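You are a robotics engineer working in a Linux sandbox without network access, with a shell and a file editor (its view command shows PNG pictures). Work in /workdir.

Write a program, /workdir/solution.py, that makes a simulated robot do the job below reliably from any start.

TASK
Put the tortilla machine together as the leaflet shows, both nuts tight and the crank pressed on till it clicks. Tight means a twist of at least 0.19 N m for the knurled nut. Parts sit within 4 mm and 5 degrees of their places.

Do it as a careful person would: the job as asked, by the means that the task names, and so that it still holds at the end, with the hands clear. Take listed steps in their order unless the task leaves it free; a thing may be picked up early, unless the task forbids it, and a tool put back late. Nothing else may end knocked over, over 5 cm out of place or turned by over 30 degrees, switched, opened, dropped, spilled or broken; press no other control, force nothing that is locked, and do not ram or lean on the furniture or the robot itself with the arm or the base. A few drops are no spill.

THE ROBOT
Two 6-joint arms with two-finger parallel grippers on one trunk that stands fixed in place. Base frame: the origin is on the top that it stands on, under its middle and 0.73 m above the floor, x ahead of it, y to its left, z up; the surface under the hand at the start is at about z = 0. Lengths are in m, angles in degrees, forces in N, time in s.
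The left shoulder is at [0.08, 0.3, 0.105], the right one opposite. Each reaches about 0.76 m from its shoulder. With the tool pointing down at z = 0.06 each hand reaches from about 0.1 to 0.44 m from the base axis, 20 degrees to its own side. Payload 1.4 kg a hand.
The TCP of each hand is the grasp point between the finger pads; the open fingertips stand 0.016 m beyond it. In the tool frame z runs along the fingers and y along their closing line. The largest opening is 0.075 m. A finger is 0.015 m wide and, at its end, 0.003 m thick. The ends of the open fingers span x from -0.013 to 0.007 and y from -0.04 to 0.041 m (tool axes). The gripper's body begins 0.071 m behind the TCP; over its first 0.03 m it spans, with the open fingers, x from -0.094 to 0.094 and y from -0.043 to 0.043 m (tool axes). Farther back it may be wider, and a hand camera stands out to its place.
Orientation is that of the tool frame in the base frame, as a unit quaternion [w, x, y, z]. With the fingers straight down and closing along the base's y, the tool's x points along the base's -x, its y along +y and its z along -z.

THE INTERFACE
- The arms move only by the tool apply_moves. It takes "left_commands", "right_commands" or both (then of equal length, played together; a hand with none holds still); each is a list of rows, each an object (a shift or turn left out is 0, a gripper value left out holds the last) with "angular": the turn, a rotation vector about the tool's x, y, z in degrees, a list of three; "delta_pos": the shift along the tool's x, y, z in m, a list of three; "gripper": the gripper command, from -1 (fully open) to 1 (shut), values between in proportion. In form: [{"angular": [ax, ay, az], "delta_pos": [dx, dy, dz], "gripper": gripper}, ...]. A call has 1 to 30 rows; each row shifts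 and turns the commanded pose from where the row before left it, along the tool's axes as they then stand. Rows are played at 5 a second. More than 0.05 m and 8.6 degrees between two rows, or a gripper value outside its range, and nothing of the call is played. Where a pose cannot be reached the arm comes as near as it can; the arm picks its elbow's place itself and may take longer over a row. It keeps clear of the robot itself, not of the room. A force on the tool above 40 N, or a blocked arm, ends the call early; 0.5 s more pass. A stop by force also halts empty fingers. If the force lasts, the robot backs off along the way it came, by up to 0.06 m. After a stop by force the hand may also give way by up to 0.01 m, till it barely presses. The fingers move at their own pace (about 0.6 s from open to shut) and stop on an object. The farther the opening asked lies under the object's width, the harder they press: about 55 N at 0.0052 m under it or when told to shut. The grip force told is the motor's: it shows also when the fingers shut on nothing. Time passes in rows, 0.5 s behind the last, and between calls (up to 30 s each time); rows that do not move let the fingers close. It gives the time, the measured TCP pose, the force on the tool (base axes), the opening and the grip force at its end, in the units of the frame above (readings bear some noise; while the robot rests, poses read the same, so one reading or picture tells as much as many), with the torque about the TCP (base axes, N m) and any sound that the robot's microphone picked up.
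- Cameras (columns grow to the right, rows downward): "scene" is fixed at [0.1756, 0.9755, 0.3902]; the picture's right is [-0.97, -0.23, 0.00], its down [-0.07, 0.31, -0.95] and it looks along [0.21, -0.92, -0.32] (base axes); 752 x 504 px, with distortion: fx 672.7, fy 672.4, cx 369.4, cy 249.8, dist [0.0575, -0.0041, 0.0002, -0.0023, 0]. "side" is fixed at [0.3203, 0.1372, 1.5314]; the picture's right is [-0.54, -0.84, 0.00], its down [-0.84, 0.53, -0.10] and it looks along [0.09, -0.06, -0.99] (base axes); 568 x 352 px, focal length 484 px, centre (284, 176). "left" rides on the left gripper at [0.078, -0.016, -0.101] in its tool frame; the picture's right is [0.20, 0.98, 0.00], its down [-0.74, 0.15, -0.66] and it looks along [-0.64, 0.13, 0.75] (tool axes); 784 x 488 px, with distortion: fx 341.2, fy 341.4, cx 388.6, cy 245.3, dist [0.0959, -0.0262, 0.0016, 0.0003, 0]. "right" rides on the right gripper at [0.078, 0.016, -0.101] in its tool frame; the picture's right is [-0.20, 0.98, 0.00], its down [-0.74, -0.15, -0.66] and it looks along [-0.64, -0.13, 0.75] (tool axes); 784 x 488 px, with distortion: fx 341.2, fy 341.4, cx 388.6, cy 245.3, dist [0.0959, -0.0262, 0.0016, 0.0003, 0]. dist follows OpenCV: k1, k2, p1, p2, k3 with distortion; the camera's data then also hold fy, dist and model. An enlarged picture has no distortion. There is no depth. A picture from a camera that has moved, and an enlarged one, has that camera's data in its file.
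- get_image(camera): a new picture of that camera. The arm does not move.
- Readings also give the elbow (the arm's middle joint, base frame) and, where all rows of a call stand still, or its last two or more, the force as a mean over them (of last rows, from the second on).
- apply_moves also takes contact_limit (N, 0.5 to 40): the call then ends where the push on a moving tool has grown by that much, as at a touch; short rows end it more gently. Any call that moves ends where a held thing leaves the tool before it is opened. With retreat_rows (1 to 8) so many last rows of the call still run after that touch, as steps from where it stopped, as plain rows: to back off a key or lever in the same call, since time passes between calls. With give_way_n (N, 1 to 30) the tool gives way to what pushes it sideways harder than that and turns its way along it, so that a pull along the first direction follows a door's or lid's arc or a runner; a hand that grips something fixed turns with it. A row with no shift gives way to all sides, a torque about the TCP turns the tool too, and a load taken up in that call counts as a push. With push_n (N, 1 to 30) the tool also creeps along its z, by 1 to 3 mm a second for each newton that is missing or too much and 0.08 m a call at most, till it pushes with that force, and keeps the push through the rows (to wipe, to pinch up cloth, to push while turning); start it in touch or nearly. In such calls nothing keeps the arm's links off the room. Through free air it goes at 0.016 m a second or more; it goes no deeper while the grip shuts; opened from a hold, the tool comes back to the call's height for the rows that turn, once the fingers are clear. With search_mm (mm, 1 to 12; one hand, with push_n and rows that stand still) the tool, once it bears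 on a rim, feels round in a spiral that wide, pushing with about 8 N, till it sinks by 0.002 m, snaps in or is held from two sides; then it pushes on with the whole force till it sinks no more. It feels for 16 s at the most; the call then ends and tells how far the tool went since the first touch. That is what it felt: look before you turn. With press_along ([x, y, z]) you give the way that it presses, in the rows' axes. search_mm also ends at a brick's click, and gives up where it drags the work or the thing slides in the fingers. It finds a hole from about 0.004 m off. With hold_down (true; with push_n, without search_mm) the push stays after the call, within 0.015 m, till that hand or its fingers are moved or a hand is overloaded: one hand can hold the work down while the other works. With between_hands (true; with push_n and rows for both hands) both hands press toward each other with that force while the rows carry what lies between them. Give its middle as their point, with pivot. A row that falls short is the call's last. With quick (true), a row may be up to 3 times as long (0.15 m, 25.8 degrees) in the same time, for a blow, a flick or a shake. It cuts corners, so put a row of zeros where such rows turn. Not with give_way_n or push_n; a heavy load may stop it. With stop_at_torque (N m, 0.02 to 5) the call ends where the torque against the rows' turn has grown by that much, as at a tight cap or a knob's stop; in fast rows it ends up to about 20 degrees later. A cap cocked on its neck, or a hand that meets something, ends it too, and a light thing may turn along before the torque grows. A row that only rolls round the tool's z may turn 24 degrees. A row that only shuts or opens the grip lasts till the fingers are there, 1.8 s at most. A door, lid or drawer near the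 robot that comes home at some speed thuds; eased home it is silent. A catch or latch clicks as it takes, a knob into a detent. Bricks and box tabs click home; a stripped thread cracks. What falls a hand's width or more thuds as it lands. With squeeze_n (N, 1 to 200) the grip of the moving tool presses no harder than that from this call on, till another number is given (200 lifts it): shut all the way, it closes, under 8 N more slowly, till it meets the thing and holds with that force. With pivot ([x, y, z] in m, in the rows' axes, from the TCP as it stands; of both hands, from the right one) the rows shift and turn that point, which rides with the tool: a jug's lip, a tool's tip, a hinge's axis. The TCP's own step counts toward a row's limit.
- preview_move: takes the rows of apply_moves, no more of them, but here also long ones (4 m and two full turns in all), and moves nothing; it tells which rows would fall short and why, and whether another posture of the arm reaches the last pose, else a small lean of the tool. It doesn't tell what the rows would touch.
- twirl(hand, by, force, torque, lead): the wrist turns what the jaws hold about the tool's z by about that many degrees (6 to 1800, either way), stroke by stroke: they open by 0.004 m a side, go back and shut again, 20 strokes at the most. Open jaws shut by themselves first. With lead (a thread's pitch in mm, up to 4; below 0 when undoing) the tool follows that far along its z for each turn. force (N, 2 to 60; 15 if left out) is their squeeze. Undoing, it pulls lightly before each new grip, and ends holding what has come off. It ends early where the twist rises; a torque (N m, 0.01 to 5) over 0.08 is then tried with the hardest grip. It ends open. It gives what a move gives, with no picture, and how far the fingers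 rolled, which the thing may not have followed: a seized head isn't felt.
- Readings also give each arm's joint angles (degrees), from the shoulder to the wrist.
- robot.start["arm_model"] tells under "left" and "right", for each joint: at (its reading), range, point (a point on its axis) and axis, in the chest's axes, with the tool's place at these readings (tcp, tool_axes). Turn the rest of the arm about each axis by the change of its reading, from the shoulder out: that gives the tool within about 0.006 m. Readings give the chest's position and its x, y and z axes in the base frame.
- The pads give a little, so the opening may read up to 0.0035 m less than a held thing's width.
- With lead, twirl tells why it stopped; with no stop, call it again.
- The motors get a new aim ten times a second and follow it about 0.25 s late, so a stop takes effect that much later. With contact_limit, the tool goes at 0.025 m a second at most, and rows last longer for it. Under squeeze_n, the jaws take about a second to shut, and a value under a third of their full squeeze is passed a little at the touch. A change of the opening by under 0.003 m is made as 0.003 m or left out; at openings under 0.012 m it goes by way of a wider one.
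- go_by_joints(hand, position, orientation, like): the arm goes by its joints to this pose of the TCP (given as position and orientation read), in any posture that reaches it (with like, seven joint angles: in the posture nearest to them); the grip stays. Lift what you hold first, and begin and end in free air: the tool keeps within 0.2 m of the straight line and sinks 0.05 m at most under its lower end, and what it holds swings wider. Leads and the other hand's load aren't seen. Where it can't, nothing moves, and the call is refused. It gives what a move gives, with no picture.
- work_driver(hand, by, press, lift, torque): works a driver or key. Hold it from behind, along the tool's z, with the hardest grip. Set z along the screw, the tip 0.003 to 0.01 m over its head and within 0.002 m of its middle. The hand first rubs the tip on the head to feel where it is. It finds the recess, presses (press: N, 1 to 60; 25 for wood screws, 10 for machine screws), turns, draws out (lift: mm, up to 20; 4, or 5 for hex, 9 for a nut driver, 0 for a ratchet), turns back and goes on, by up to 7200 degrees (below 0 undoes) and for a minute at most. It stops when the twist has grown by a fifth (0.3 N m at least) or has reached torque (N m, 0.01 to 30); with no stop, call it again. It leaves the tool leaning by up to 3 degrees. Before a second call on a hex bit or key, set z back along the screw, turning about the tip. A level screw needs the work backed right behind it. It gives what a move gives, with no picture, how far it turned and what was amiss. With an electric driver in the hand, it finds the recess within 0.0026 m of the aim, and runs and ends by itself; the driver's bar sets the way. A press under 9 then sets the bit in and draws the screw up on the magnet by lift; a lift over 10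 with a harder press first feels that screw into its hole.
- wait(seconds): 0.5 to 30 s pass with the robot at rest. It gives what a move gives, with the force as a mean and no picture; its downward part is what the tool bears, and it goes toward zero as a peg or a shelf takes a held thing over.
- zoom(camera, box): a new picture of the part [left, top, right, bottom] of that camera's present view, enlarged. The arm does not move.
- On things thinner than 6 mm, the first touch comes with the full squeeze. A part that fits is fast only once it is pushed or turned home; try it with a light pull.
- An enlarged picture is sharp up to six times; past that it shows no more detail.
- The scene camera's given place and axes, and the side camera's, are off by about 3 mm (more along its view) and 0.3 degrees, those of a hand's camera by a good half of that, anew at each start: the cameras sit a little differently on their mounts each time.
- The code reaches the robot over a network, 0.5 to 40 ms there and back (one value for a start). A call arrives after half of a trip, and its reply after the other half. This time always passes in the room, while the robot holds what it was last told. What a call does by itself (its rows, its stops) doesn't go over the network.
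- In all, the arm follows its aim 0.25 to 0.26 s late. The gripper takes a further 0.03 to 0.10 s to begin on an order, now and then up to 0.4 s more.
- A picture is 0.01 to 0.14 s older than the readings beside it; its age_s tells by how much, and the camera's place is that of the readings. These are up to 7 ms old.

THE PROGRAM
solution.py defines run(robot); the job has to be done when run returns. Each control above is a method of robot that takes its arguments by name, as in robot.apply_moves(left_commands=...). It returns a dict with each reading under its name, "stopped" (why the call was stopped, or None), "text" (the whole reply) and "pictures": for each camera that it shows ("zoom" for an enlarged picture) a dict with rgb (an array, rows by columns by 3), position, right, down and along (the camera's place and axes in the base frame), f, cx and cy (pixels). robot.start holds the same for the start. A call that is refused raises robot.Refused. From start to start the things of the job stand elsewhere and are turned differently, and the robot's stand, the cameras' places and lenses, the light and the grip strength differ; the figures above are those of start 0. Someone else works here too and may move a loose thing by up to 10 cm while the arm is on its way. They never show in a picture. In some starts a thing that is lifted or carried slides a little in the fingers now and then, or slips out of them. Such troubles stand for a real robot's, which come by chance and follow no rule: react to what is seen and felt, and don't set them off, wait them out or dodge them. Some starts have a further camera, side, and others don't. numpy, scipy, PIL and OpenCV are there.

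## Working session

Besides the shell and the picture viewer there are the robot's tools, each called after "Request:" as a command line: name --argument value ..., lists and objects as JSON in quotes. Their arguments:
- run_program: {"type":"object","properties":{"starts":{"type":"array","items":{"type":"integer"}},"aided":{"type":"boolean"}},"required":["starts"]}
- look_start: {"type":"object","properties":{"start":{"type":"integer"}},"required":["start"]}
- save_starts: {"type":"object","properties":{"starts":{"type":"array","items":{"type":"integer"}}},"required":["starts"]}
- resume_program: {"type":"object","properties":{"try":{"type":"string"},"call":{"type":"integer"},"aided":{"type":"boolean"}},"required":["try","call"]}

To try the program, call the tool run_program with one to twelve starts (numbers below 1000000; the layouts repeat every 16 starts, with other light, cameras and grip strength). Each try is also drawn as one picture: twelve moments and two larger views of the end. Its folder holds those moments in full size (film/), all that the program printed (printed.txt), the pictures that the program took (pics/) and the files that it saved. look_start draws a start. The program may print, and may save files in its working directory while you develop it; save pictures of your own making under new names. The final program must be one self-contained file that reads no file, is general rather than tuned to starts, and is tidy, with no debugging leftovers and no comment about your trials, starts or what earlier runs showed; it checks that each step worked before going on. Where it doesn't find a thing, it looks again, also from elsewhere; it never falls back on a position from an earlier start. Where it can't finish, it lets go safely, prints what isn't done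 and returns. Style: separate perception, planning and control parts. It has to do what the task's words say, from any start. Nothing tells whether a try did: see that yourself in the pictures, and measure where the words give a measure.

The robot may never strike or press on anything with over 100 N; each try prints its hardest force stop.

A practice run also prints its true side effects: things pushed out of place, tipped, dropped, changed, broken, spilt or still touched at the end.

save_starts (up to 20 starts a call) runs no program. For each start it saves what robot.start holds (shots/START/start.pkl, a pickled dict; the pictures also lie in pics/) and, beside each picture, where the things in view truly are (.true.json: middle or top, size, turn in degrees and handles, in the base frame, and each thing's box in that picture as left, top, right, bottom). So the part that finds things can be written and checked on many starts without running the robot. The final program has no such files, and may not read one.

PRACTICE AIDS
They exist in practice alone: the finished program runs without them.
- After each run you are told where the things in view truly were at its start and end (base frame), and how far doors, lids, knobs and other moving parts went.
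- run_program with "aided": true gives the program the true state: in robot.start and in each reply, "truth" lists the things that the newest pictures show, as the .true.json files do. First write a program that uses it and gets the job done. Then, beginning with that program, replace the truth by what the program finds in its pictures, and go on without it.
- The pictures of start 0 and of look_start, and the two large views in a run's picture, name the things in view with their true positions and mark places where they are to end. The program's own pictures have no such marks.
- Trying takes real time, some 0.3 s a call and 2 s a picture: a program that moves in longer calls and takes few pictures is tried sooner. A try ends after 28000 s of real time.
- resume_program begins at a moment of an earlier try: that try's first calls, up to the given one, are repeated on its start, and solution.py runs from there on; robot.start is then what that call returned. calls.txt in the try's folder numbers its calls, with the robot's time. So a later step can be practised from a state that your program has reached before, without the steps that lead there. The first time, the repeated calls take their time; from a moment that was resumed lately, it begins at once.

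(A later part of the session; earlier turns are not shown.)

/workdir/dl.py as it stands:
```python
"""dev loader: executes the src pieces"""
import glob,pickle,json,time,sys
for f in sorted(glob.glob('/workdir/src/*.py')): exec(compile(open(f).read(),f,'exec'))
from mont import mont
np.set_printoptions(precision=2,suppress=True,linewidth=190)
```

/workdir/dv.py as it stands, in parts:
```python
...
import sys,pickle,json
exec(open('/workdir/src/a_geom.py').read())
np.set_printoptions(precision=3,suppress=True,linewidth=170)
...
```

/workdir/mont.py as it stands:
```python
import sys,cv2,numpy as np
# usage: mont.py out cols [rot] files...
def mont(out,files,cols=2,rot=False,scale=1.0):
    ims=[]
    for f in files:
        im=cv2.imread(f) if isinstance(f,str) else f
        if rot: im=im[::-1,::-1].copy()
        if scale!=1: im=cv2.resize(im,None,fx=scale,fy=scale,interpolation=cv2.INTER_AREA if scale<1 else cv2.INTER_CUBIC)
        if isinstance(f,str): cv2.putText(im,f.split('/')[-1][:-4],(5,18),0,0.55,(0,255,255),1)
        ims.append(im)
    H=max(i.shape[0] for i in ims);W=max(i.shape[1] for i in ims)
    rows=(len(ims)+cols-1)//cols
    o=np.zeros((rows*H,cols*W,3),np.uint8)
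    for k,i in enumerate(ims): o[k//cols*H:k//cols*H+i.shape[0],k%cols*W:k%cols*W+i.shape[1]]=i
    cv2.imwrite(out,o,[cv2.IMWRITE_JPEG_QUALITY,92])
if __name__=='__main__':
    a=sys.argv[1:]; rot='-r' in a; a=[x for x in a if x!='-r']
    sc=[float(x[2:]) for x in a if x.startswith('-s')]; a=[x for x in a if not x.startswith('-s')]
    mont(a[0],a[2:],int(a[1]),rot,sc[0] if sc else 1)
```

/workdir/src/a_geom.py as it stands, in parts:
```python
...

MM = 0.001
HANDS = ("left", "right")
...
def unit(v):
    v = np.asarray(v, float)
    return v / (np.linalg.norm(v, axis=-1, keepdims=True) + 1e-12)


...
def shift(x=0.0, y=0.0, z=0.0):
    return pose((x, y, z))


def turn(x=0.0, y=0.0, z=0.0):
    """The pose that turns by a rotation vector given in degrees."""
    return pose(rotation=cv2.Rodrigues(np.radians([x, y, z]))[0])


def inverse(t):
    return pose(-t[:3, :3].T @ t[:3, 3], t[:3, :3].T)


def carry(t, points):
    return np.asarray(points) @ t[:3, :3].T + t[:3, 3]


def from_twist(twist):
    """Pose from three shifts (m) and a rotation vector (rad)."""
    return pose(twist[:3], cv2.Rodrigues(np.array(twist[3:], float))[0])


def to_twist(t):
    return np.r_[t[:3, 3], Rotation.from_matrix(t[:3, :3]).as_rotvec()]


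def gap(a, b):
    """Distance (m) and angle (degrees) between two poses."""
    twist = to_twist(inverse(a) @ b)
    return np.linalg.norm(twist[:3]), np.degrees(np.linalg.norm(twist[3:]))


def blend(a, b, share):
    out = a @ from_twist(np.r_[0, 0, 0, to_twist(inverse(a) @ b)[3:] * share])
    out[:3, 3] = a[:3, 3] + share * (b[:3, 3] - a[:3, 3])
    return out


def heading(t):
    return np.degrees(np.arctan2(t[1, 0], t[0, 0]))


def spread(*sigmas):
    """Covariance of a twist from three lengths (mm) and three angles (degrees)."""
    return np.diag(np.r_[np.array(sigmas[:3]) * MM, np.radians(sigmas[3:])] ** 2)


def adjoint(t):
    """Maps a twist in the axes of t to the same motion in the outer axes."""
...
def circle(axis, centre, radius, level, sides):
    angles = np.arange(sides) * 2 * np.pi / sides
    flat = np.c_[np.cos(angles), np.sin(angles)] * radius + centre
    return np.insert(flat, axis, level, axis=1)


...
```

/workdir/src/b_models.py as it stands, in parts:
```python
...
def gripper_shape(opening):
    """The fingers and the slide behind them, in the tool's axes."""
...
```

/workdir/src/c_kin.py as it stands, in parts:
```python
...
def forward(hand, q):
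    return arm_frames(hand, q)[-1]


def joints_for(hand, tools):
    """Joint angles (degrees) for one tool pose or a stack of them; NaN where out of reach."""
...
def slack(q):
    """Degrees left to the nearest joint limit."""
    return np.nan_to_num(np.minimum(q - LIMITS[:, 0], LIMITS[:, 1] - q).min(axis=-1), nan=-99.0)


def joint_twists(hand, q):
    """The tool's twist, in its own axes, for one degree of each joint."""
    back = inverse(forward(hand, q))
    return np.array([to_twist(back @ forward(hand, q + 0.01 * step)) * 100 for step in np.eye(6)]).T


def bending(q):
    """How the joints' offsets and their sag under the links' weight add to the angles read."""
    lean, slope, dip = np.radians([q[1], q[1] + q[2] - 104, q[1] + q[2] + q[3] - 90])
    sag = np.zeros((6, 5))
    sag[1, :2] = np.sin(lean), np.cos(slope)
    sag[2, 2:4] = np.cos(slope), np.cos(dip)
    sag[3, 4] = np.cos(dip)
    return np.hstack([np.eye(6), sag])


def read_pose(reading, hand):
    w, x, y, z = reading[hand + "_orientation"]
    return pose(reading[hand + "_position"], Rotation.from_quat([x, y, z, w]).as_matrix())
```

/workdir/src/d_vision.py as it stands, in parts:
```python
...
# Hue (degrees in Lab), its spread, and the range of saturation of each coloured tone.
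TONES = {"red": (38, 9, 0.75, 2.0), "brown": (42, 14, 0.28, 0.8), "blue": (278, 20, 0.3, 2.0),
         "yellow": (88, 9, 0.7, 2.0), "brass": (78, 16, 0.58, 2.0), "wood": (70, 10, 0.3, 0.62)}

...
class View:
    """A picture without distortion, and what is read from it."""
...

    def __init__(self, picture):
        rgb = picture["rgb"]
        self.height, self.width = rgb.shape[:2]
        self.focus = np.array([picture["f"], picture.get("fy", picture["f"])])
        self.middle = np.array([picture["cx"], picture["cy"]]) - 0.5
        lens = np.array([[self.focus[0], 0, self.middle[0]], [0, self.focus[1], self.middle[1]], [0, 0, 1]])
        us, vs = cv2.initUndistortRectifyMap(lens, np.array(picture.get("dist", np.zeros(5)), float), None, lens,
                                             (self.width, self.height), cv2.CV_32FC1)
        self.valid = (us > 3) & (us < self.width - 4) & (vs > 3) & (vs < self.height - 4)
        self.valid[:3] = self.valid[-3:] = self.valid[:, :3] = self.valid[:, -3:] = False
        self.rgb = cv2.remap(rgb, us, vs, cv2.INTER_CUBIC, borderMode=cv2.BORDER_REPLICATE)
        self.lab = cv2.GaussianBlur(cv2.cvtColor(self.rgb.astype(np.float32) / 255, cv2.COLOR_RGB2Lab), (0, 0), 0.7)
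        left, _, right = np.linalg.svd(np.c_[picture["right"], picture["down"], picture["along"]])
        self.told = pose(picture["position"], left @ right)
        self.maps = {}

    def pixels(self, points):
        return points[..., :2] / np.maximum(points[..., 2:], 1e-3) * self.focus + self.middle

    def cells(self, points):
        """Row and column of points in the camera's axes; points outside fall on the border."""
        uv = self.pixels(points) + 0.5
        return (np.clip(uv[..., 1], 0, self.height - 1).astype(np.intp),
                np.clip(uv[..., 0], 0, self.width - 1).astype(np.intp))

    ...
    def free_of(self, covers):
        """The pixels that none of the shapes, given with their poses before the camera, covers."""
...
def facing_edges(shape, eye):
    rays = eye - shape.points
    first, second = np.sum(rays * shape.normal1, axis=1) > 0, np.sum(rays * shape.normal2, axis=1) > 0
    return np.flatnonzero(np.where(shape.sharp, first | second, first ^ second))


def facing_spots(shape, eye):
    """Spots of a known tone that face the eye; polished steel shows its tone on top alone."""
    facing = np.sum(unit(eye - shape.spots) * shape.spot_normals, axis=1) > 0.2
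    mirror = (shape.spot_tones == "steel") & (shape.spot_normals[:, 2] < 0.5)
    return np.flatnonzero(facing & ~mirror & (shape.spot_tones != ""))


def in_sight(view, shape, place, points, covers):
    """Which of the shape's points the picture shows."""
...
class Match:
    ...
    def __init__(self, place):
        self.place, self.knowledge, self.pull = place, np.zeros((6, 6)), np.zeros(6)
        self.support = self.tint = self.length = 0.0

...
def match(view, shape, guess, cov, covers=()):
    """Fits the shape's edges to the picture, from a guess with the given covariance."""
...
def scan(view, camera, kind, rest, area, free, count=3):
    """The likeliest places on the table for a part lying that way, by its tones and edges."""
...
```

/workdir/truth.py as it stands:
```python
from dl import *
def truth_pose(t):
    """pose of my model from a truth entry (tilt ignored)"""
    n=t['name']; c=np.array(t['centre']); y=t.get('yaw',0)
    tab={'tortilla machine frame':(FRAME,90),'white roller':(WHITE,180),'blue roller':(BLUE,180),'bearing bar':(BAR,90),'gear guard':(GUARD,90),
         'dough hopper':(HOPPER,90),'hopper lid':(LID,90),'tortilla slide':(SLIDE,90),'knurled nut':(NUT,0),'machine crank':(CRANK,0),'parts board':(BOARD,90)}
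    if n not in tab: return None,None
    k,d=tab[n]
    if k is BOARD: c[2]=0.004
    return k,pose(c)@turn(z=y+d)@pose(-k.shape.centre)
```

```bash
cd /workdir && cat > src/e_world.py <<'E'


# =============================================================================
# Perception: where arms, cameras and things are believed to be
# =============================================================================

class Body:
    """Something with an uncertain place in its parent's axes (no parent: the base frame)."""

    def __init__(self, cells, place, parent=None, kind=None):
        self.cells, self.place, self.parent, self.kind = cells, place, parent, kind
        self.doubts = 0

    @property
    def pose(self):
        return self.place if self.parent is None else self.parent.pose @ self.place

    def rates(self, size):
        """The body's twist for a change of each of the filter's values."""
        out = np.zeros((6, size)) if self.parent is None else adjoint(inverse(self.place)) @ self.parent.rates(size)
        out[:, self.cells] += np.eye(6)
        return out

    def correct(self, change):
        self.place = self.place @ from_twist(change[self.cells])


class Tool(Body):
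    """A hand: its reading, bent by the joints' offsets and sag, and a small rest that drifts."""

    REST, PLAY = spread(1.5, 1.5, 1.5, 0.35, 0.35, 0.35), spread(0.3, 0.3, 0.3, 0.08, 0.08, 0.08)

    def __init__(self, hand, cells, bend_cells, reading):
        super().__init__(cells, np.eye(4))
        self.hand, self.bend_cells, self.bend = hand, bend_cells, np.zeros(11)
        self.q = joints_for(hand, read_pose(reading, hand))
        self.opening = reading[hand + "_opening"]

    @property
    def pose(self):
        return self.pose_at(self.q)

    def pose_at(self, q):
        return forward(self.hand, q + bending(q) @ self.bend) @ self.place

    def joints_at(self, tools):
        """The joint readings at which the tool truly has that pose, or those poses."""
        true = joints_for(self.hand, tools @ inverse(self.place))
        return true - bending(true - bending(true) @ self.bend) @ self.bend

    def rates(self, size):
        out = super().rates(size)
        out[:, self.bend_cells] = joint_twists(self.hand, self.q + bending(self.q) @ self.bend) @ bending(self.q)
        return out

    def correct(self, change):
        super().correct(change)
        self.bend = self.bend + change[self.bend_cells]


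class World:
    """A Kalman filter over both arms, their cameras and all things found."""

    FLOOR = spread(0.15, 0.15, 0.15, 0.12, 0.12, 0.12)

    def __init__(self, start):
        self.cov, self.bodies, self.things = np.zeros((0, 0)), [], []
        self.tools, self.cameras = {}, {}
        for hand in HANDS:
            tool = Tool(hand, self.extend(Tool.REST), self.extend(np.diag([4.0] * 6 + [1.0] * 5)), start)
            mount = inverse(read_pose(start, hand)) @ camera_pose(start["pictures"][hand])
            self.tools[hand] = tool
            self.cameras[hand] = Body(self.extend(spread(1.5, 1.5, 2, 0.2, 0.2, 0.2)), mount, tool)
            self.bodies += [tool, self.cameras[hand]]

    def extend(self, cov):
        old = len(self.cov)
        self.cov = np.pad(self.cov, (0, len(cov)))
        self.cov[old:, old:] = cov
        return slice(old, len(self.cov))

    def add(self, kind, place, cov, parent=None):
        thing = Body(self.extend(cov), place, parent, kind)
        self.bodies.append(thing)
        self.things.append(thing)
        return thing

    def forget(self, thing):
        self.things = [other for other in self.things if thing not in (other, other.parent)]

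    def all(self, kind):
        return [thing for thing in self.things if thing.kind is kind]

    def follow(self, reading):
        """Takes over the arms' readings; what was learnt of a hand's rest fades as it moves."""
        for hand, tool in self.tools.items():
            q = joints_for(hand, read_pose(reading, hand))
            if np.isnan(q).any():
                q = np.delete(reading[hand + "_joint angles"], 2)
            travel = np.linalg.norm(q - tool.q)
            kept = np.exp(-(travel / 45) ** 1.5)
            tool.q, tool.opening = q, reading[hand + "_opening"]
            tool.place = from_twist(to_twist(tool.place) * kept)
            self.cov[tool.cells] *= kept
            self.cov[:, tool.cells] *= kept
            self.loosen(tool, (1 - kept ** 2) * Tool.REST + min(travel / 0.5, 1) ** 2 * Tool.PLAY)

    def loosen(self, body, cov):
        self.cov[body.cells, body.cells] += cov

    def reset(self, thing, place, cov, parent=None):
        thing.place, thing.parent = place, parent
        self.cov[thing.cells] = 0
        self.cov[:, thing.cells] = 0
        self.loosen(thing, cov)

    def attach(self, thing, parent):
        """Lets the thing go with another parent from where it is now."""
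        place, rates = self.between(parent, thing)
        change = np.eye(len(self.cov))
        change[thing.cells] = rates
        thing.place, thing.parent, self.cov = place, parent, change @ self.cov @ change.T

    def between(self, outer, inner):
        """The pose of one body in the axes of another, and its rates."""
        if outer is None:
            return inner.pose, inner.rates(len(self.cov))
        place = inverse(outer.pose) @ inner.pose
        return place, inner.rates(len(self.cov)) - adjoint(inverse(place)) @ outer.rates(len(self.cov))

    def doubt(self, outer, inner):
        rates = self.between(outer, inner)[1]
        return rates @ self.cov @ rates.T

    def surprise(self, outer, inner, found):
        """The squared distance, in standard deviations, of a match from what was expected."""
        _, weight, pull, _ = self._terms(outer, inner, found)
        cov = self.doubt(outer, inner)
        return pull @ np.linalg.solve(np.eye(6) + cov @ weight, cov @ pull) - pull @ np.linalg.solve(
            weight + 1e-9 * np.eye(6), pull) * 0

    def learn(self, outer, inner, found):
        """Takes in a measured pose of one body in the axes of another."""
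        total = np.zeros(len(self.cov))
        for _ in range(3):
            rates, weight, pull = self._terms(outer, inner, found)
            gain = self.cov @ rates.T @ np.linalg.inv(np.eye(6) + weight @ rates @ self.cov @ rates.T)
            change = gain @ (pull + weight @ rates @ total) - total
            total += change
            for body in self.bodies:
                body.correct(change)
        self.cov = self.cov - gain @ weight @ rates @ self.cov
        self.cov = (self.cov + self.cov.T) / 2

    def _terms(self, outer, inner, found):
        place, rates = self.between(outer, inner)
        soften = np.linalg.inv(np.eye(6) + found.knowledge @ self.FLOOR)
        off = to_twist(inverse(place) @ found.place)
        return rates, soften @ found.knowledge, soften @ (found.knowledge @ off + found.pull)
E
python - <<'E'
import re
s=open('/workdir/src/e_world.py').read()
a=s.index('    def surprise'); b=s.index('    def learn')
s=s[:a]+'''    def surprise(self, outer, inner, found):
        """How many standard deviations a match lies from what was expected."""
        off = to_twist(inverse(self.between(outer, inner)[0]) @ found.place)
        weight = self._terms(outer, inner, found)[1]
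        return np.sqrt(abs(off @ np.linalg.solve(np.eye(6) + weight @ self.doubt(outer, inner), weight @ off)))

'''+s[b:]
open('/workdir/src/e_world.py','w').write(s)
s=open('/workdir/src/c_kin.py').read()
a=s.index('def bending'); b=s.index('def read_pose')
s=s[:a]+'''def bending(q):
    """How the joints' offsets and their sag under the links' weight add to the angles read."""
    lean, slope, dip = np.moveaxis(np.radians(np.cumsum(q[..., 1:4], axis=-1) - [0, 104, 90]), -1, 0)
    out = np.zeros(q.shape + (11,))
    out[..., :6] = np.eye(6)
    out[..., 1, 6] = np.sin(lean)
    out[..., 1, 7] = out[..., 2, 8] = np.cos(slope)
    out[..., 2, 9] = out[..., 3, 10] = np.cos(dip)
    return out


'''+s[b:]+'''

def camera_pose(picture):
    left, _, right = np.linalg.svd(np.c_[picture["right"], picture["down"], picture["along"]])
    return pose(picture["position"], left @ right)
'''
open('/workdir/src/c_kin.py','w').write(s)
s=open('/workdir/src/d_vision.py').read()
s=s.replace('''        self.lab = cv2.GaussianBlur(cv2.cvtColor(self.rgb.astype(np.float32) / 255, cv2.COLOR_RGB2Lab), (0, 0), 0.7)
        left, _, right = np.linalg.svd(np.c_[picture["right"], picture["down"], picture["along"]])
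        self.told = pose(picture["position"], left @ right)
''','''        balanced = self.rgb.astype(np.float32) / np.float32(255 * np.asarray(cast))
        self.lab = cv2.GaussianBlur(cv2.cvtColor(balanced.clip(0, 1), cv2.COLOR_RGB2Lab), (0, 0), 0.7)
''').replace("def __init__(self, picture):","def __init__(self, picture, cast=(1, 1, 1)):")
s=s.replace('''TONES = {"red": (38, 9, 0.75, 2.0), "brown": (42, 14, 0.28, 0.8), "blue": (278, 20, 0.3, 2.0),
         "yellow": (88, 9, 0.7, 2.0), "brass": (78, 16, 0.58, 2.0), "wood": (70, 10, 0.3, 0.62)}''',
'''TONES = {"red": (36, 9, 0.68, 2.0), "brown": (44, 12, 0.3, 0.62), "blue": (279, 18, 0.32, 2.0),
         "yellow": (87, 8, 0.6, 2.0), "brass": (78, 16, 0.5, 2.0), "wood": (72, 8, 0.27, 0.48)}''')
open('/workdir/src/d_vision.py','w').write(s)
s=open('/workdir/src/a_geom.py').read()
s=s.replace('MM = 0.001','cv2.setNumThreads(1)\n\nMM = 0.001')
open('/workdir/src/a_geom.py','w').write(s)
E
cat > src/f_sight.py <<'E'


# =============================================================================
# Perception: finding things and keeping track of them
# =============================================================================

TABLE = ((0.08, 0.66), (-0.72, 0.72))
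WANTED = {FRAME: 1, BLUE: 1, GUARD: 1, SLIDE: 1, WHITE: 1, LID: 1, HOPPER: 1, BOARD: 2, BAR: 2, CRANK: 1, NUT: 2}
FIXED = (FRAME, BOARD, CRADLE, HOLDER)


@functools.lru_cache(maxsize=None)
def gripper_at(millimetres):
    return gripper_shape(millimetres * MM)


def in_level_axes(place, cov):
    """A covariance given in the base's axes, about the pose's origin, in the pose's own axes."""
    back = adjoint(pose(rotation=place[:3, :3].T))
    return back @ cov @ back.T


def nearest_twin(kind, place, like):
    """Of the poses that look the same, the one nearest to another."""
    if kind.axis is not None:
        swing = np.cross(like[:3, kind.axis], place[:3, kind.axis])
        angle = np.arctan2(np.linalg.norm(swing), like[:3, kind.axis] @ place[:3, kind.axis])
        return pose(place[:3, 3], turn(*np.degrees(angle) * unit(swing))[:3, :3] @ like[:3, :3])
    return min((place @ same for same in kind.same), key=lambda twin: gap(twin, like)[1])


class Sight:
    """Reads pictures into the world."""

    SURE = 0.5

    def __init__(self, world, start):
        self.world, self.casts, self.hints = world, {hand: [] for hand in HANDS}, []
        for hand in HANDS:
            self.calibrate(hand, start["pictures"][hand])

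    def view(self, hand, picture):
        return View(picture, np.median(self.casts[hand], axis=0) if self.casts[hand] else (1, 1, 1))

    def calibrate(self, hand, picture):
        """The empty fingers show how the camera sits on the hand, and its colour cast."""
        world, view = self.world, View(picture)
        tool, camera = world.tools[hand], world.cameras[hand]
        fingers = gripper_shape(tool.opening)
        found = match(view, fingers, world.between(camera, tool)[0], world.doubt(camera, tool) + World.FLOOR)
        if found.merit > self.SURE and world.surprise(camera, tool, found) < 5:
            world.learn(camera, tool, found)
        place = world.between(camera, tool)[0]
        spots = fingers.spots[facing_spots(fingers, inverse(place)[:3, 3])]
        colours = view.rgb[view.cells(carry(place, spots[in_sight(view, fingers, place, spots, ())]))] + 1.0
        self.casts[hand].append(np.median(colours / colours.mean(axis=1, keepdims=True), axis=0))

    def covers(self, hand, but=None):
        """The shapes that may stand between the camera and a thing."""
        world = self.world
        back = inverse(world.cameras[hand].pose)
        covers = [(gripper_at(round(tool.opening / MM)), back @ tool.pose, (0.7 if name == hand else 8) * MM)
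                  for name, tool in world.tools.items()]
        return covers + [(thing.kind.shape, back @ thing.pose, 0.3 * MM) for thing in world.things
                         if thing is not but and thing.kind is not BOARD]

    def track(self, hand, view, thing, slack=None):
        """Matches a known thing where it is expected; the match is taken in if it is good."""
        world, camera = self.world, self.world.cameras[hand]
        cov = world.doubt(camera, thing) + World.FLOOR * 4
        found = match(view, thing.kind.shape, world.between(camera, thing)[0], cov if slack is None else cov + slack,
                      self.covers(hand, thing))
        if found.merit > 0.8 * self.SURE:
            if slack is not None:
                world.loosen(thing, slack)
            if world.surprise(camera, thing, found) < 6:
                world.learn(camera, thing, found)
                found.taken, thing.doubts = True, 0
        return found

    def track_all(self, hand, view):
        camera = self.world.cameras[hand].pose
        for thing in sorted(self.world.things, key=lambda thing: -thing.kind.shape.radius):
            if np.linalg.norm(thing.pose[:3, 3] - camera[:3, 3]) < 0.5 and thing.kind not in (CRADLE, HOLDER):
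                self.track(hand, view, thing)

    def discover(self, hand, view, kind, rests, area=TABLE):
        """Looks all over the picture for one more thing of a kind."""
        world, camera = self.world, self.world.cameras[hand]
        covers = self.covers(hand)
        free = view.free_of([cover[:2] for cover in covers])
        guesses = [guess for rest in rests for guess in scan(view, camera.pose, kind, rest, area, free)]
        best = None
        for _, place in sorted(guesses, key=lambda guess: -guess[0])[:4]:
            lever = adjoint(inverse(place) @ camera.pose)
            cov = lever @ world.doubt(None, camera) @ lever.T
            tilt = 0.3 if kind in FIXED else 5
            cov += in_level_axes(place, spread(6, 6, 5, tilt, tilt, 7))
            found = match(view, kind.shape, inverse(camera.pose) @ place, cov, covers)
            if best is None or found.merit > best.merit:
                best = found
        if best is None or best.merit < 0.6 * self.SURE:
            return None
        place = camera.pose @ best.place
        if best.merit < self.SURE:
            self.hints.append((best.merit, kind, place))
            return None
        if kind in FIXED:
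            place = shift(*place[:2, 3]) @ turn(z=heading(place))
        cov = spread(60, 60, 0.1, 0.05, 0.05, 20) if kind in FIXED else spread(60, 60, 10, 10, 10, 20)
        thing = world.add(kind, place, in_level_axes(place, cov))
        world.learn(camera, thing, best)
        return thing

    def survey(self, hand, view):
        self.track_all(hand, view)
        for kind, count in WANTED.items():
            while len(self.world.all(kind)) < count and self.discover(hand, view, kind, kind.rests[:1]):
                pass
E
sed -i 's/        self.support = self.tint = self.length = 0.0/        self.support = self.tint = self.length = 0.0\n        self.taken = False/' src/d_vision.py
cat > devtools.py <<'E'
from truth import *
def overlay(view,items,rot=True):
    """items: (shape, place in camera, colour)"""
    im=view.rgb[...,::-1].copy(); S=16
    for shape,place,col in items:
        ch=facing_edges(shape,inverse(place)[:3,3]); ch=ch[in_sight(view,shape,place,shape.points[ch],())]
        for p in view.pixels(carry(place,shape.points[ch])):
            cv2.circle(im,(int(p[0]*S),int(p[1]*S)),8,col,-1,cv2.LINE_AA,4)
    return im[::-1,::-1].copy() if rot else im
def world_overlay(world,hand,view):
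    back=inverse(world.cameras[hand].pose)
    return overlay(view,[(t.kind.shape,back@t.pose,(0,255,0)) for t in world.things]+[(gripper_shape(world.tools[hand].opening),back@world.tools[hand].pose,(0,255,255))])
def compare(world,tr):
    items=[truth_pose(t) for t in tr]; out=[]
    for k,T in items:
        if k is None: continue
        c=[t for t in world.all(k)]
        if not c: out.append('%s MISSING'%k.name); continue
        d=lambda t:carry(t.pose,k.shape.centre)-carry(T,k.shape.centre)
        t=min(c,key=lambda t:np.linalg.norm(d(t)))
        out.append('%s %s %.0f'%(k.name.split()[-1] if 'roller' not in k.name else k.name[:4],(d(t)*1e3).round().astype(int),gap(nearest_twin(k,T,t.pose),t.pose)[1])+(' !!!' if np.linalg.norm(d(t))>0.015 else ''))
    return '; '.join(out)
E
cat > t8.py <<'E'
from devtools import *
for s in map(int,sys.argv[1:]):
    L=pickle.load(open(f'runs/012_start{s}/log.pkl','rb')); st=pickle.load(open(f'shots/{s}/start.pkl','rb'))
    w=World(st); si=Sight(w,st); ims=[]; TR={}
    od=si.discover
    def d(hand,view,kind,*a):
        t0=time.time(); n=len(si.hints); r=od(hand,view,kind,*a)
        print('  ',kind.name,'%.1fs'%(time.time()-t0),'FOUND %s'%r.pose[:3,3] if r else '', [(round(h[0],2),h[2][:3,3]) for h in si.hints[n:]],end=';')
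        return r
    si.discover=d
    order=[3,2,1,0,4,8,7,6,5,9]
    for i in order:
        h,r,p,tr=L[i]; w.follow(r); v=si.view(h,p); t0=time.time(); si.survey(h,v); print('\n',i,'%.1f'%(time.time()-t0))
        ims.append(world_overlay(w,h,v))
        for t in tr: TR[t['name'],tuple(t['centre'])]=t
    print(compare(w,TR.values())); print([w.tools[h].bend for h in HANDS])
    mont(f'v/s{s}.jpg',ims,3,scale=0.8)
E
python t8.py 0
```

```text
   frame 0.8s FOUND [0.33 0.03 0.  ] [];   blue roller 0.1s  [];   gear guard 0.1s  [];   slide 0.3s FOUND [ 0.32 -0.2   0.01] [];   white roller 0.3s FOUND [0.58 0.19 0.03] [];   lid 0.1s  [];   hopper 0.4s  [(np.float64(0.42), array([0.52, 0.16, 0.01]))];   board 0.2s  [];   bearing bar 0.3s FOUND [0.46 0.16 0.  ] [];   bearing bar 0.2s FOUND [0.5  0.18 0.01] [];   crank 0.1s FOUND [0.53 0.12 0.01] [];   nut 0.1s FOUND [0.3  0.2  0.01] [];   nut 0.0s  [];
 3 3.2
   blue roller 0.2s FOUND [0.31 0.36 0.03] [];   gear guard 0.3s FOUND [ 0.53  0.4  -0.02] [];   lid 0.1s  [];   hopper 0.4s  [(np.float64(0.36), array([ 0.57,  0.33, -0.  ]))];   board 0.3s FOUND [ 0.39  0.28 -0.  ] [];   board 0.3s FOUND [0.39 0.31 0.  ] [];   nut 0.1s FOUND [0.45 0.28 0.  ] [];
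 2 1.9
   lid 0.1s  [];   hopper 0.5s FOUND [0.59 0.34 0.01] [];
 1 0.8
   lid 0.1s  [];
 0 0.2
   lid 0.1s  [];
 4 0.3
   lid 0.1s  [];
 8 0.2
   lid 0.3s FOUND [ 0.46 -0.4   0.01] [];
 7 0.4

 6 0.1

 5 0.0

 9 0.1
frame [ 5 -5  0] 1; whit [ 203 -169   -8] 17 !!!; blue [12  0  0] 16; bar [ 7 -5  0] 10; bar [  66 -247   -2] 8 !!!; guard [ 76  21 -38] 5 !!!; hopper [ 92 578   7] 21 !!!; lid [ -4 -12   6] 2; slide [ 3 -8 -1] 1; nut [ 7 -5  1] 1; nut [ 7 -4 -2] 1; crank [258 507   0] 90 !!!; board [  9 562   0] 87 !!!; board [ 7 -4  0] 1
[array([-0.22,  0.19, -0.71, -0.47, -2.09,  1.36,  0.35, -0.01, -0.17, -0.02, -0.  ]), array([-1.43, -1.04,  0.33,  0.56, -1.08,  1.39, -0.01, -0.26, -0.09,  0.59,  0.73])]
```

View /workdir/v/s0.jpg

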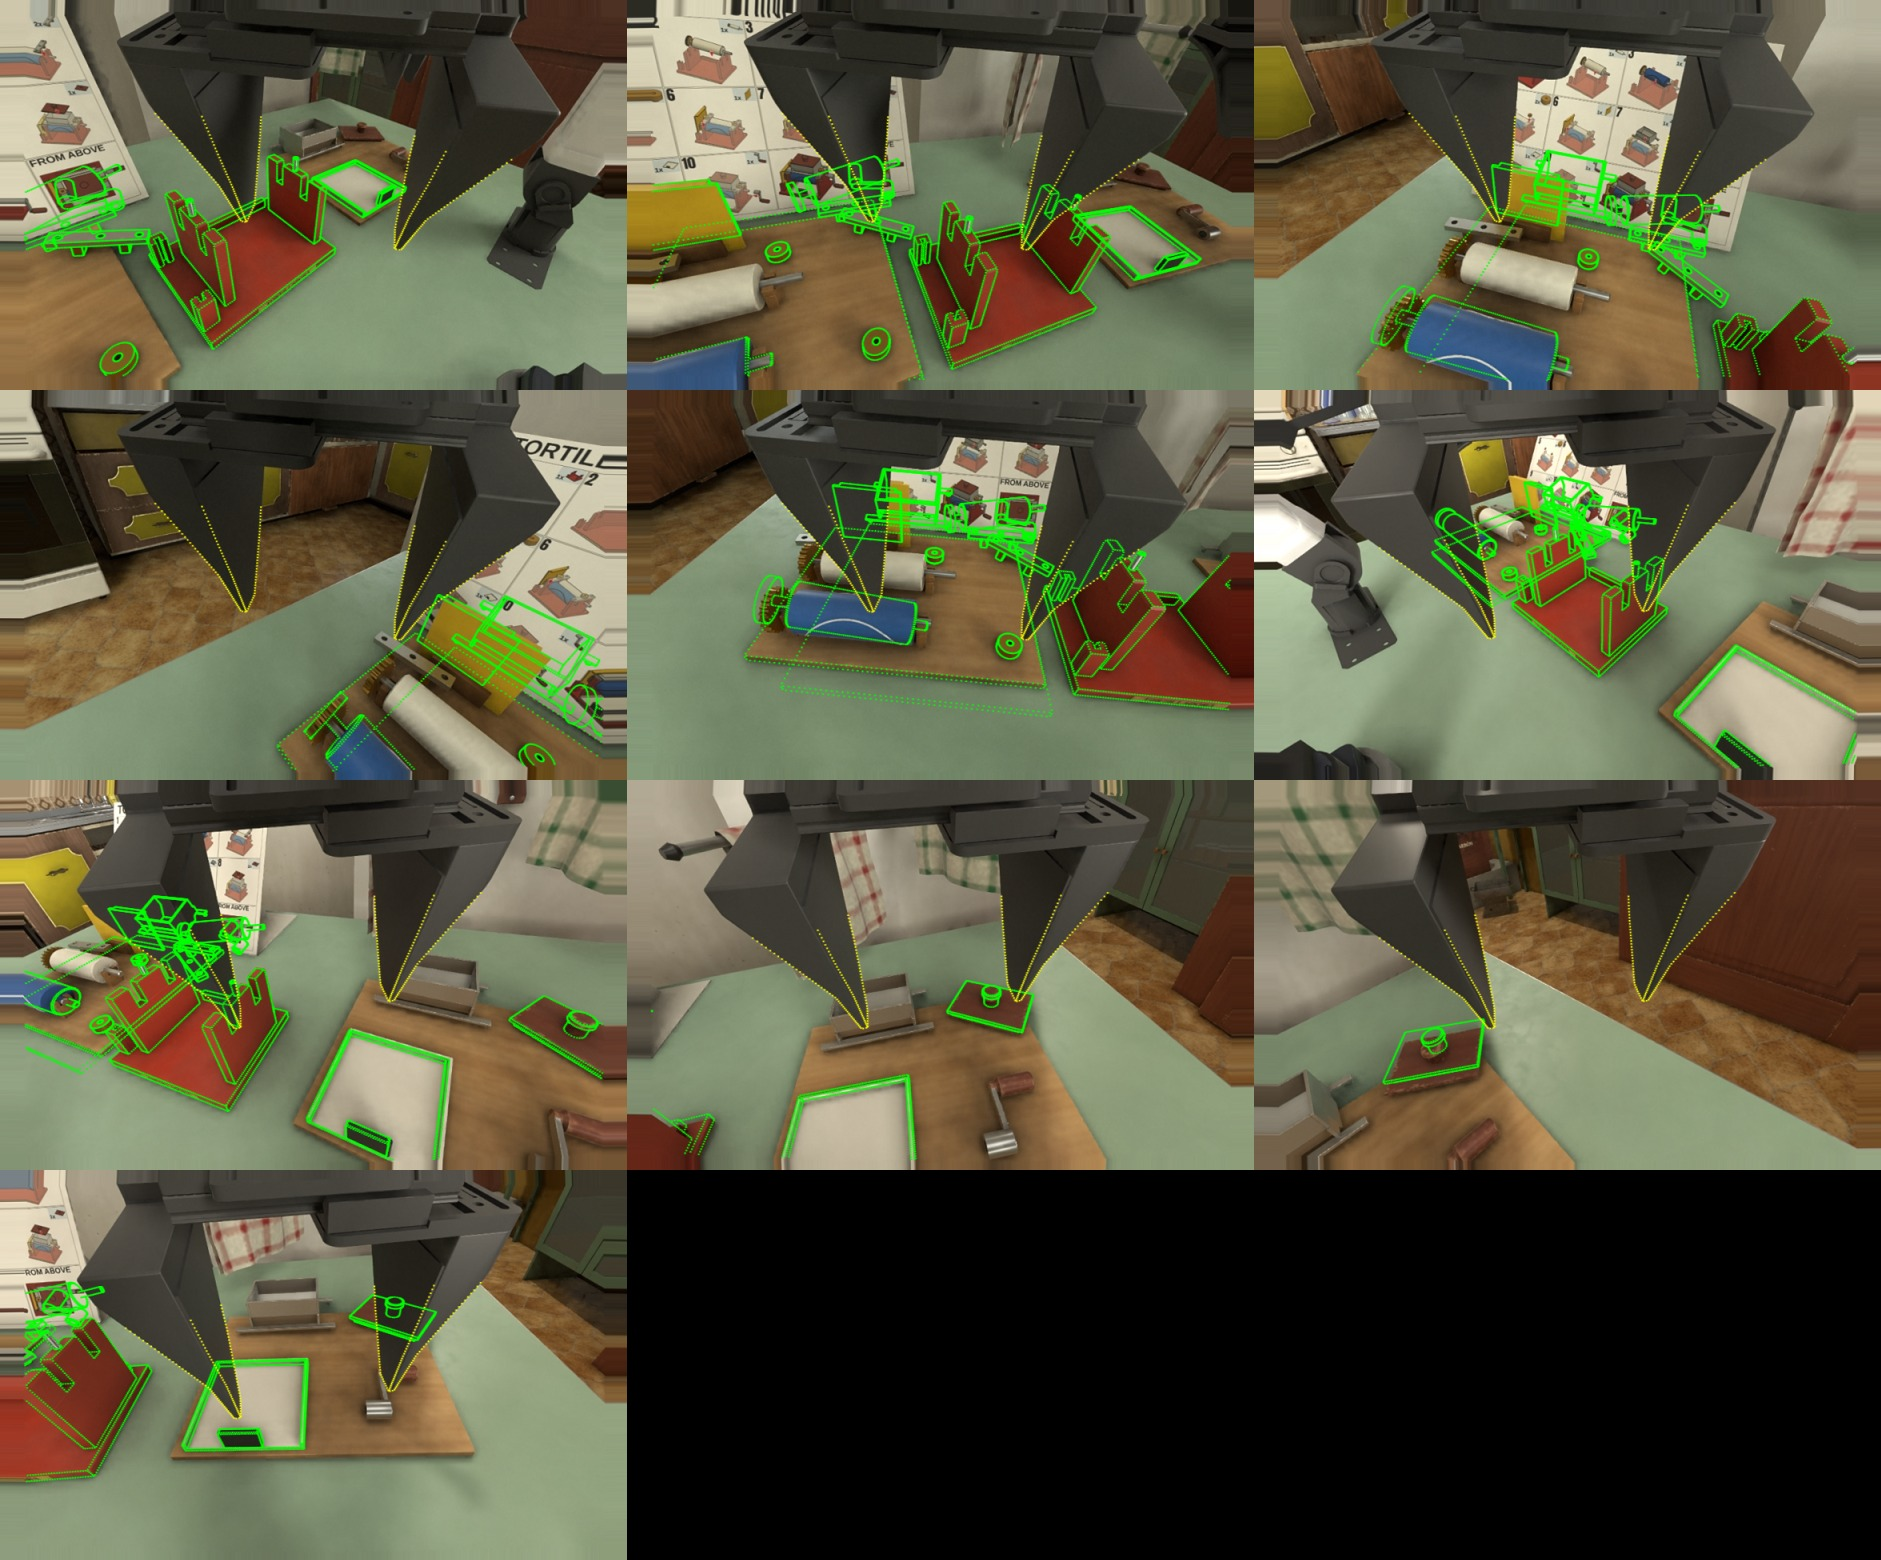

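```bash
cd /workdir
cat runs/011_start8/solution.py | head -70; ls runs/011_start8 runs/010_start8; head -c 3500 runs/011_start8/printed.txt
```

```text
import sys; sys.path.insert(0,'/workdir')
from lib0 import *
import pickle
exec(open('/workdir/src/a_geom.py').read())
def fk(h,q):
    sg=1 if h=='left' else -1
    return shift(0.06,0.3*sg,0.105)@turn(z=-sg*q[0])@shift(0.02)@turn(y=q[1])@shift(z=0.264)@turn(y=q[2]-90)@shift(0.245,0,0.06)@turn(y=q[3])@shift(0.074)@turn(z=sg*(q[4]-90))@turn(y=90)@turn(z=-sg*q[5])@shift(0.044,0,0.1663)
def run(robot):
    h='left'; log=[]
    rd=lambda r: pose(r[h+'_position'],qR(r[h+'_orientation']))
    st={'cmd':rd(robot.start)}
    def go(qs,tag,pic=False,**k):
        rows=[]
        for q in qs:
            T=fk(h,q); d=to_twist(inverse(st['cmd'])@T); st['cmd']=T
            rows.append({'delta_pos':d[:3].tolist(),'angular':np.degrees(d[3:]).tolist()})
        r=robot.apply_moves(left_commands=rows,**k); T=rd(r); qm=ik(h,T[:3,3],T[:3,:3])
        p=robot.get_image(camera=h)['pictures'][h] if pic else None
        log.append((tag,qs[-1],qm,{a:b for a,b in r.items() if a!='pictures'},p))
        print(tag,r['t'],(qm-qs[-1]).round(2),((T[:3,3]-st['cmd'][:3,3])*1000).round(1),r[h+'_contact_force'],r[h+'_wrist_torque'])
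        return r
    T=st['cmd']; q0=ik(h,T[:3,3],T[:3,:3])
    go([q0],'zero'); go([q0]*5,'zero5')
    q1=ik(h,[0.33,0.28,0.2],tool_R(-20,25)); go(list(np.linspace(q0,q1,13)[1:]),'up')
    q2=ik(h,[0.30,0.08,0.19],tool_R(-45,28)); go(list(np.linspace(q1,q2,15)[1:]),'over')
    r=robot.wait(seconds=5); print('wait',((rd(r)[:3,3]-st['cmd'][:3,3])*1000).round(1))
    s=np.array([1,1,1,1,1,1.])
    for k,a in enumerate(np.r_[np.arange(1,7),np.arange(5,-7,-1),np.arange(-5,1)]*0.15): go([q2+a*s],'tri%.2f'%a,pic=True)
    for off in (0,0.2,-0.2):
        go([q2+1.5*s,q2+1.5*s,q2+off*s,q2+off*s],'plain%.1f'%off,pic=True)
        go([q2+off*s+0.7*s*(-1)**(i//2)*(1-i/16) for i in range(16)]+[q2+off*s],'dither %.1f'%(off),pic=True)
    go([q2+1.5*s,q2+1.5*s,q2,q2],'plain',pic=True)
    go([q2+s*(-1)**(i)*(1-i/10) for i in range(10)]+[q2],'fast',pic=True)
    go([q2-1.5*s,q2-1.5*s,q2,q2],'plain',pic=True)
    go([q2+s*(-1)**(i)*(1-i/10) for i in range(10)]+[q2],'fast',pic=True)
    go([q2+a*s for a in np.linspace(0.2,2,10)],'cl',contact_limit=10)
    go([q2+a*s for a in np.linspace(1.8,0,10)],'cl',contact_limit=10)
    go([q2],'z',pic=True)
    print(log[-1][3]['text'])
    pickle.dump(log,open('log.pkl','wb'))
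runs/010_start8:
calls.txt
film
film.png
pics
printed.txt
solution.py

runs/011_start8:
calls.txt
film
film.png
log.pkl
pics
printed.txt
solution.py
zero 0.8 [ 0.03 -0.    0.02 -0.02 -0.    0.03] [ 0.  -0.2 -0.1] [0.0, -0.5, 0.9] [-0.01, 0.01, 0.03]
zero5 2.3 [ 0.03 -0.    0.02 -0.02 -0.    0.03] [ 0.  -0.2 -0.1] [0.0, -0.8, 0.6] [0.01, 0.0, 0.02]
up 5.2 [-0.11  0.08 -0.07 -0.03  0.31  0.13] [0.5 1.3 0. ] [2.5, 0.1, 2.1] [-0.02, 0.02, 0.03]
over 8.5 [-0.41 -0.45  0.27  0.55 -0.35 -0.26] [-1.8  3.6  0.2] [-0.2, 2.8, -2.1] [0.0, -0.05, 0.0]
wait [-2.1  3.2  0.4]
tri0.15 14.7 [-0.32 -0.49  0.16  0.25 -0.39 -0.2 ] [-1.1  2.1  1.4] [-0.3, 1.1, -0.5] [-0.01, -0.01, 0.01]
tri0.30 15.5 [-0.12 -0.4   0.01  0.2  -0.19 -0.31] [-0.8  1.2  1.8] [0.8, 0.8, 0.3] [0.03, 0.02, -0.04]
tri0.45 16.2 [-0.04 -0.4  -0.11  0.06  0.03  0.09] [-0.2  0.5  2.7] [-1.8, 1.8, -0.8] [0.05, 0.02, 0.0]
tri0.60 16.9 [-0.01 -0.24 -0.16  0.02 -0.04 -0.12] [ 0.1 -0.   2.2] [-1.9, 2.2, -2.7] [-0.08, -0.03, 0.02]
tri0.75 17.8 [ 0.08 -0.21  0.03 -0.07  0.1  -0.01] [-0.1 -0.1  1. ] [0.4, 0.3, 1.0] [0.06, 0.0, -0.07]
tri0.90 18.5 [-0.1  -0.16 -0.13 -0.04 -0.07 -0.14] [0.6 0.1 1.6] [-0.7, 1.4, -1.4] [0.03, -0.05, -0.01]
tri0.75 19.2 [0.07 0.   0.01 0.11 0.09 0.02] [-0.4  0.2 -0.2] [0.3, 0.1, -0.1] [0.01, -0.02, -0.01]
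tri0.60 19.9 [0.12 0.15 0.1  0.27 0.12 0.22] [-1.3  0.5 -1.6] [0.3, -0.5, -0.2] [0.03, -0.02, -0.02]
tri0.45 20.8 [ 0.14  0.27 -0.05  0.41  0.32  0.18] [-0.9  0.8 -1.6] [-1.0, -0.6, 0.9] [0.02, -0.02, 0.04]
tri0.30 21.5 [0.36 0.07 0.19 0.   0.33 0.5 ] [-1.4 -0.7 -1.5] [0.3, 0.5, -3.1] [0.0, -0.02, 0.0]
tri0.15 22.2 [0.19 0.23 0.06 0.23 0.13 0.26] [-1.2 -0.1 -1.9] [-0.6, -0.8, 0.1] [0.04, 0.03, 0.07]
tri0.00 23.0 [0.3  0.1  0.09 0.03 0.26 0.3 ] [-1.  -0.7 -1.1] [-0.1, -1.7, 1.2] [-0.01, 0.0, -0.03]
tri-0.15 23.7 [ 0.24  0.23 -0.08  0.27  0.31  0.37] [-0.9 -0.2 -1.1] [-1.1, -0.5, -1.8] [-0.01, 0.01, 0.04]
tri-0.30 24.4 [ 0.21  0.33 -0.2   0.24  0.38  0.17] [-0.1 -0.3 -1. ] [2.5, -3.2, 3.1] [0.05, 0.07, 0.04]
tri-0.45 25.2 [ 0.21  0.47 -0.11  0.33  0.39  0.2 ] [-0.4  0.  -2.4] [-0.2, -0.1, -1.3] [-0.02, -0.02, 0.06]
tri-0.60 25.9 [ 0.21  0.39 -0.01 -0.03  0.42  0.42] [ 0.4 -0.8 -2. ] [-1.1, 1.1, -1.7] [-0.01, -0.02, 0.0]
tri-0.75 26.8 [ 0.23  0.29 -0.02 -0.04  0.22  0.08] [-0.  -1.  -1.4] [3.6, -3.6, 4.2] [0.02, 0.1, -0.02]
tri-0.90 27.5 [-0.08  0.43  0.09  0.07 -0.11  0.16] [ 0.1 -0.1 -2.9] [0.2, -0.1, 0.4] [0.02, 0.02, 0.03]
tri-0.75 28.2 [-0.15  0.34 -0.14  0.1  -0.18 -0.04] [ 0.7 -0.1 -1.1] [-2.2, 1.5, -3.3] [-0.09, -0.03, -0.02]
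tri-0.60 29.0 [-0.07  0.14 -0.22  0.11 -0.07 -0.15] [ 0.6 -0.1  0.4] [-0.3, 0.1, -0.7] [-0.02, -0.02, -0.04]
tri-0.45 29.7 [-0.18  0.03 -0.34  0.02 -0.13 -0.29] [1.3 0.  1.7] [0.8, 0.0, -0.2] [-0.03, -0.01, -0.04]
tri-0.30 30.4 [-0.27  0.25 -0.27  0.16 -0.3  -0.41] [1.1 0.3 0. ] [2.6, -1.1, 2.8] [0.04, 0.05, -0.08]
tri-0.15 31.2 [-0.08  0.1  -0.24 -0.1  -0.1  -0.41] [ 1.3 -0.5  1. ] [0.2, 0.4, -0.9] [0.0, 0.02, -0.04]
tri0.00 31.9 [-0.3  -0.05 -0.25 -0.16 -0.32 -0.46] [ 1.8 -0.1  1.9] [0.6, 0.1, 0.5] [0.0, 0.0, 0.0]
plain0.0 33.2 [ 0.38  0.28 -0.19  0.44  0.44  0.37] [-1.4 -0.3 -1. ] [0.6, -0.7, 0.5] [0.03, 0.03, 0.02]
dither 0.0 37.2 [ 0.06  0.07 -0.17  0.23  0.19  0.07] [-0.1  0.3  0.3] [0.2, 0.1, -0.3] [0.03, 0.01, 0.0]
plain0.2 38.5 [-0.1   0.39  0.19  0.19  0.06 -0.03] [-0.1  1.1 -3.4] [-0.6, 0.4, -1.2] [0.01, 0.0, 0.01]
dither 0.2 42.4 [ 0.01  0.02 -0.08 -0.02  0.19  0.12] [0.5 0.  0.3] [-0.2, -0.1, -0.9] [0.0, 0.0, 0.0]
plain-0.2 43.8 [-0.02  0.59 -0.03  0.38  0.18  0.04] [-0.   0.8 -3.5] [1.2, -0.2, 1.5] [0.07, 0.05, -0.07]
dither -0.2 47.7 [-0.13  0.09  0.09 -0.17 -0.05 -0.09]
```

```bash
cd /workdir && cat > src/h_control.py <<'E'


# =============================================================================
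# Control: moving the hands and taking pictures
# =============================================================================

class Trouble(Exception):
    """A step went wrong; it may be tried again."""


class Hands:
    """Sends rows to the robot and keeps the world up to date with its readings."""

    FRICTION = np.array([0.25, 0.28, 0.18, 0.22, 0.28, 0.28])
    FULL_OPENING = 0.075

    def __init__(self, robot, world):
        self.robot, self.world, self.reply = robot, world, robot.start
        self.aim = {hand: read_pose(robot.start, hand) for hand in HANDS}
        self.wish = {hand: world.tools[hand].q for hand in HANDS}
        self.lead = {hand: np.zeros(6) for hand in HANDS}

    def call(self, control, **arguments):
        try:
            self.reply = getattr(self.robot, control)(**arguments)
        except self.robot.Refused as refusal:
            raise Trouble(f"the robot refused a move ({refusal})") from refusal
        self.world.follow(self.reply)
        return self.reply

    def resume_from_reading(self, hand, share=1.0):
        """Shifts the belief about the commanded pose toward where the arm has come to rest."""
        self.wish[hand] = self.world.tools[hand].q
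        self.aim[hand] = blend(self.aim[hand], forward(hand, self.wish[hand] + self.lead[hand]), share)

    def rows(self, hand, joints):
        """Rows through those joint angles, each joint led by as much as its friction holds it back."""
        rows = []
        for q in joints:
            self.lead[hand] = np.clip(self.lead[hand] + 2 * (q - self.wish[hand]), -self.FRICTION, self.FRICTION)
            self.wish[hand], start, goal = q, self.aim[hand], forward(hand, q + self.lead[hand])
            length, angle = gap(start, goal)
            for share in np.linspace(0, 1, 2 + int(max(length / 0.045, angle / 8)))[1:]:
                step = to_twist(inverse(self.aim[hand]) @ blend(start, goal, share))
                self.aim[hand] = self.aim[hand] @ from_twist(step)
                rows.append({"delta_pos": step[:3].tolist(), "angular": np.degrees(step[3:]).tolist()})
        return rows

    def play(self, hand, joints, opening=None, pressing=False, **options):
        """Moves through joint angles; returns why the robot stopped, if it did."""
        if slack(np.array(joints)).min() < -2:
            raise Trouble("a pose is out of reach")
        rows = self.rows(hand, joints)
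        if opening is not None:
            rows[0]["gripper"] = float(np.clip(1 - 2 * opening / self.FULL_OPENING, -1, 1))
        for first in range(0, len(rows), 30):
            stopped = self.call("apply_moves", **{hand + "_commands": rows[first:first + 30]}, **options)["stopped"]
            if stopped:
                self.resume_from_reading(hand)
                return stopped
        if not pressing:
            astray = gap(forward(hand, self.wish[hand]), forward(hand, self.world.tools[hand].q))[0]
            self.resume_from_reading(hand, 0.6 if astray < 2 * MM else 1.0)
        return None

    def travel(self, hand, path, opening=None, pace=28 * MM):
        """Follows a path of joint angles, starting and ending gently."""
        joints = []
        for a, b in zip([self.wish[hand], *path], path):
            count = int(1.3 * stride(a, b) / pace) + 3
            shares = np.cumsum(np.minimum(np.minimum(np.arange(count) + 1, count - np.arange(count)), 3))
            joints += [a + share / shares[-1] * (b - a) for share in shares]
        stopped = self.play(hand, joints + [path[-1]], opening)
        if stopped:
            raise Trouble(f"the {hand} hand was stopped on its way ({stopped})")

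    def glide(self, hand, goal, pace=8 * MM, **options):
        """Moves the tool along a straight line to a true pose."""
        tool = self.world.tools[hand]
        start = tool.pose_at(self.wish[hand])
        length, angle = gap(start, goal)
        shares = np.linspace(0, 1, 2 + int(max(length, angle * 2 * MM) / pace))[1:]
        return self.play(hand, tool.joints_at(np.array([blend(start, goal, share) for share in shares])), **options)

    def settle(self, hand, goal, within=0.6 * MM, tries=5):
        """Corrects the tool's pose until its reading is where it should be."""
        tool = self.world.tools[hand]
        for _ in range(tries):
            length, angle = gap(tool.pose, goal)
            if length < within and angle < within / MM:
                break
            self.glide(hand, goal)

    def set_fingers(self, hand, opening, **options):
        """Opens or shuts the fingers and returns the opening that they come to."""
        row = {"gripper": float(np.clip(1 - 2 * opening / self.FULL_OPENING, -1, 1))}
        self.call("apply_moves", **{hand + "_commands": [row, {}, {}]}, **options)
        return self.reply[hand + "_opening"]

    def picture(self, hand, window=None):
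        if window is None:
            return self.call("get_image", camera=hand)["pictures"][hand]
        return self.robot.zoom(camera=hand, box=window)["pictures"]["zoom"]
E
cat > src/g_plan.py <<'E'


# =============================================================================
# Planning: clearance and paths
# =============================================================================

JOINT_LEVERS = np.array([5.5, 5.5, 5.5, 4.5, 4.0, 4.0]) * MM


def stride(a, b):
    """About how far the hand travels between two sets of joint angles."""
    return np.linalg.norm((a - b) * JOINT_LEVERS, axis=-1)
E
python - <<'E'
exec(open('/workdir/dl.py').read())
for r,z,p in ((0.30,0.18,8),(0.31,0.17,5),(0.29,0.165,3)):
    T=pose((0.06+r,0.3,z))@turn(y=180-p); q=joints_for('left',T); print(q,carry(T,[[-0.144,0,-0.166],[.078,0,-.101]]))
E
cat > solution.py <<'E'
import sys; sys.path.insert(0,'/workdir')
from dl import *
def run(robot):
    w=World(robot.start); H=Hands(robot,w); log=[]
    for h in HANDS: H.travel(h,[np.array([w.tools[h].q[0],-2,88,82,90,0.])],opening=0)
    for h in HANDS:
        for q in ([60,-8,92,83,90,0],[20,-8,92,83,90,0],[-20,-8,92,83,90,0],[-15,7,80,86,90,0],[12,7,80,86,90,0],[40,7,80,86,90,0]):
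            q=np.array(q,float); H.travel(h,[q]); p=H.picture(h)
            log.append((h,{k:v for k,v in H.reply.items() if k not in('pictures','text')},p,H.reply.get('truth')))
        H.travel(h,[np.array([0,-8,92,83,90,0.])])
    h='left'; g=w.tools[h].pose; E=[]
    for k in range(12):
        g2=shift(*np.random.normal(size=3)*0.002)@g; H.glide(h,g2); e1=gap(w.tools[h].pose,g2)[0]; H.glide(h,g2); E.append((e1,gap(w.tools[h].pose,g2)[0]))
    print((np.array(E).mean(0)*1e3).round(2))
    pickle.dump(log,open('log.pkl','wb'))
E
```

```text
[-0.    9.79 80.47 81.75 90.   -0.  ] [[0.48 0.3  0.36]
 [0.27 0.3  0.27]]
[-0.   14.52 77.19 83.29 90.   -0.  ] [[0.5  0.3  0.35]
 [0.28 0.3  0.26]]
[-0.   11.56 82.23 83.2  90.   -0.  ] [[0.49 0.3  0.34]
 [0.27 0.3  0.26]]
```

```bash
cd /workdir && sed -i 's/7,80,86/8,81,84/g' solution.py
```

```text
(no output)
```

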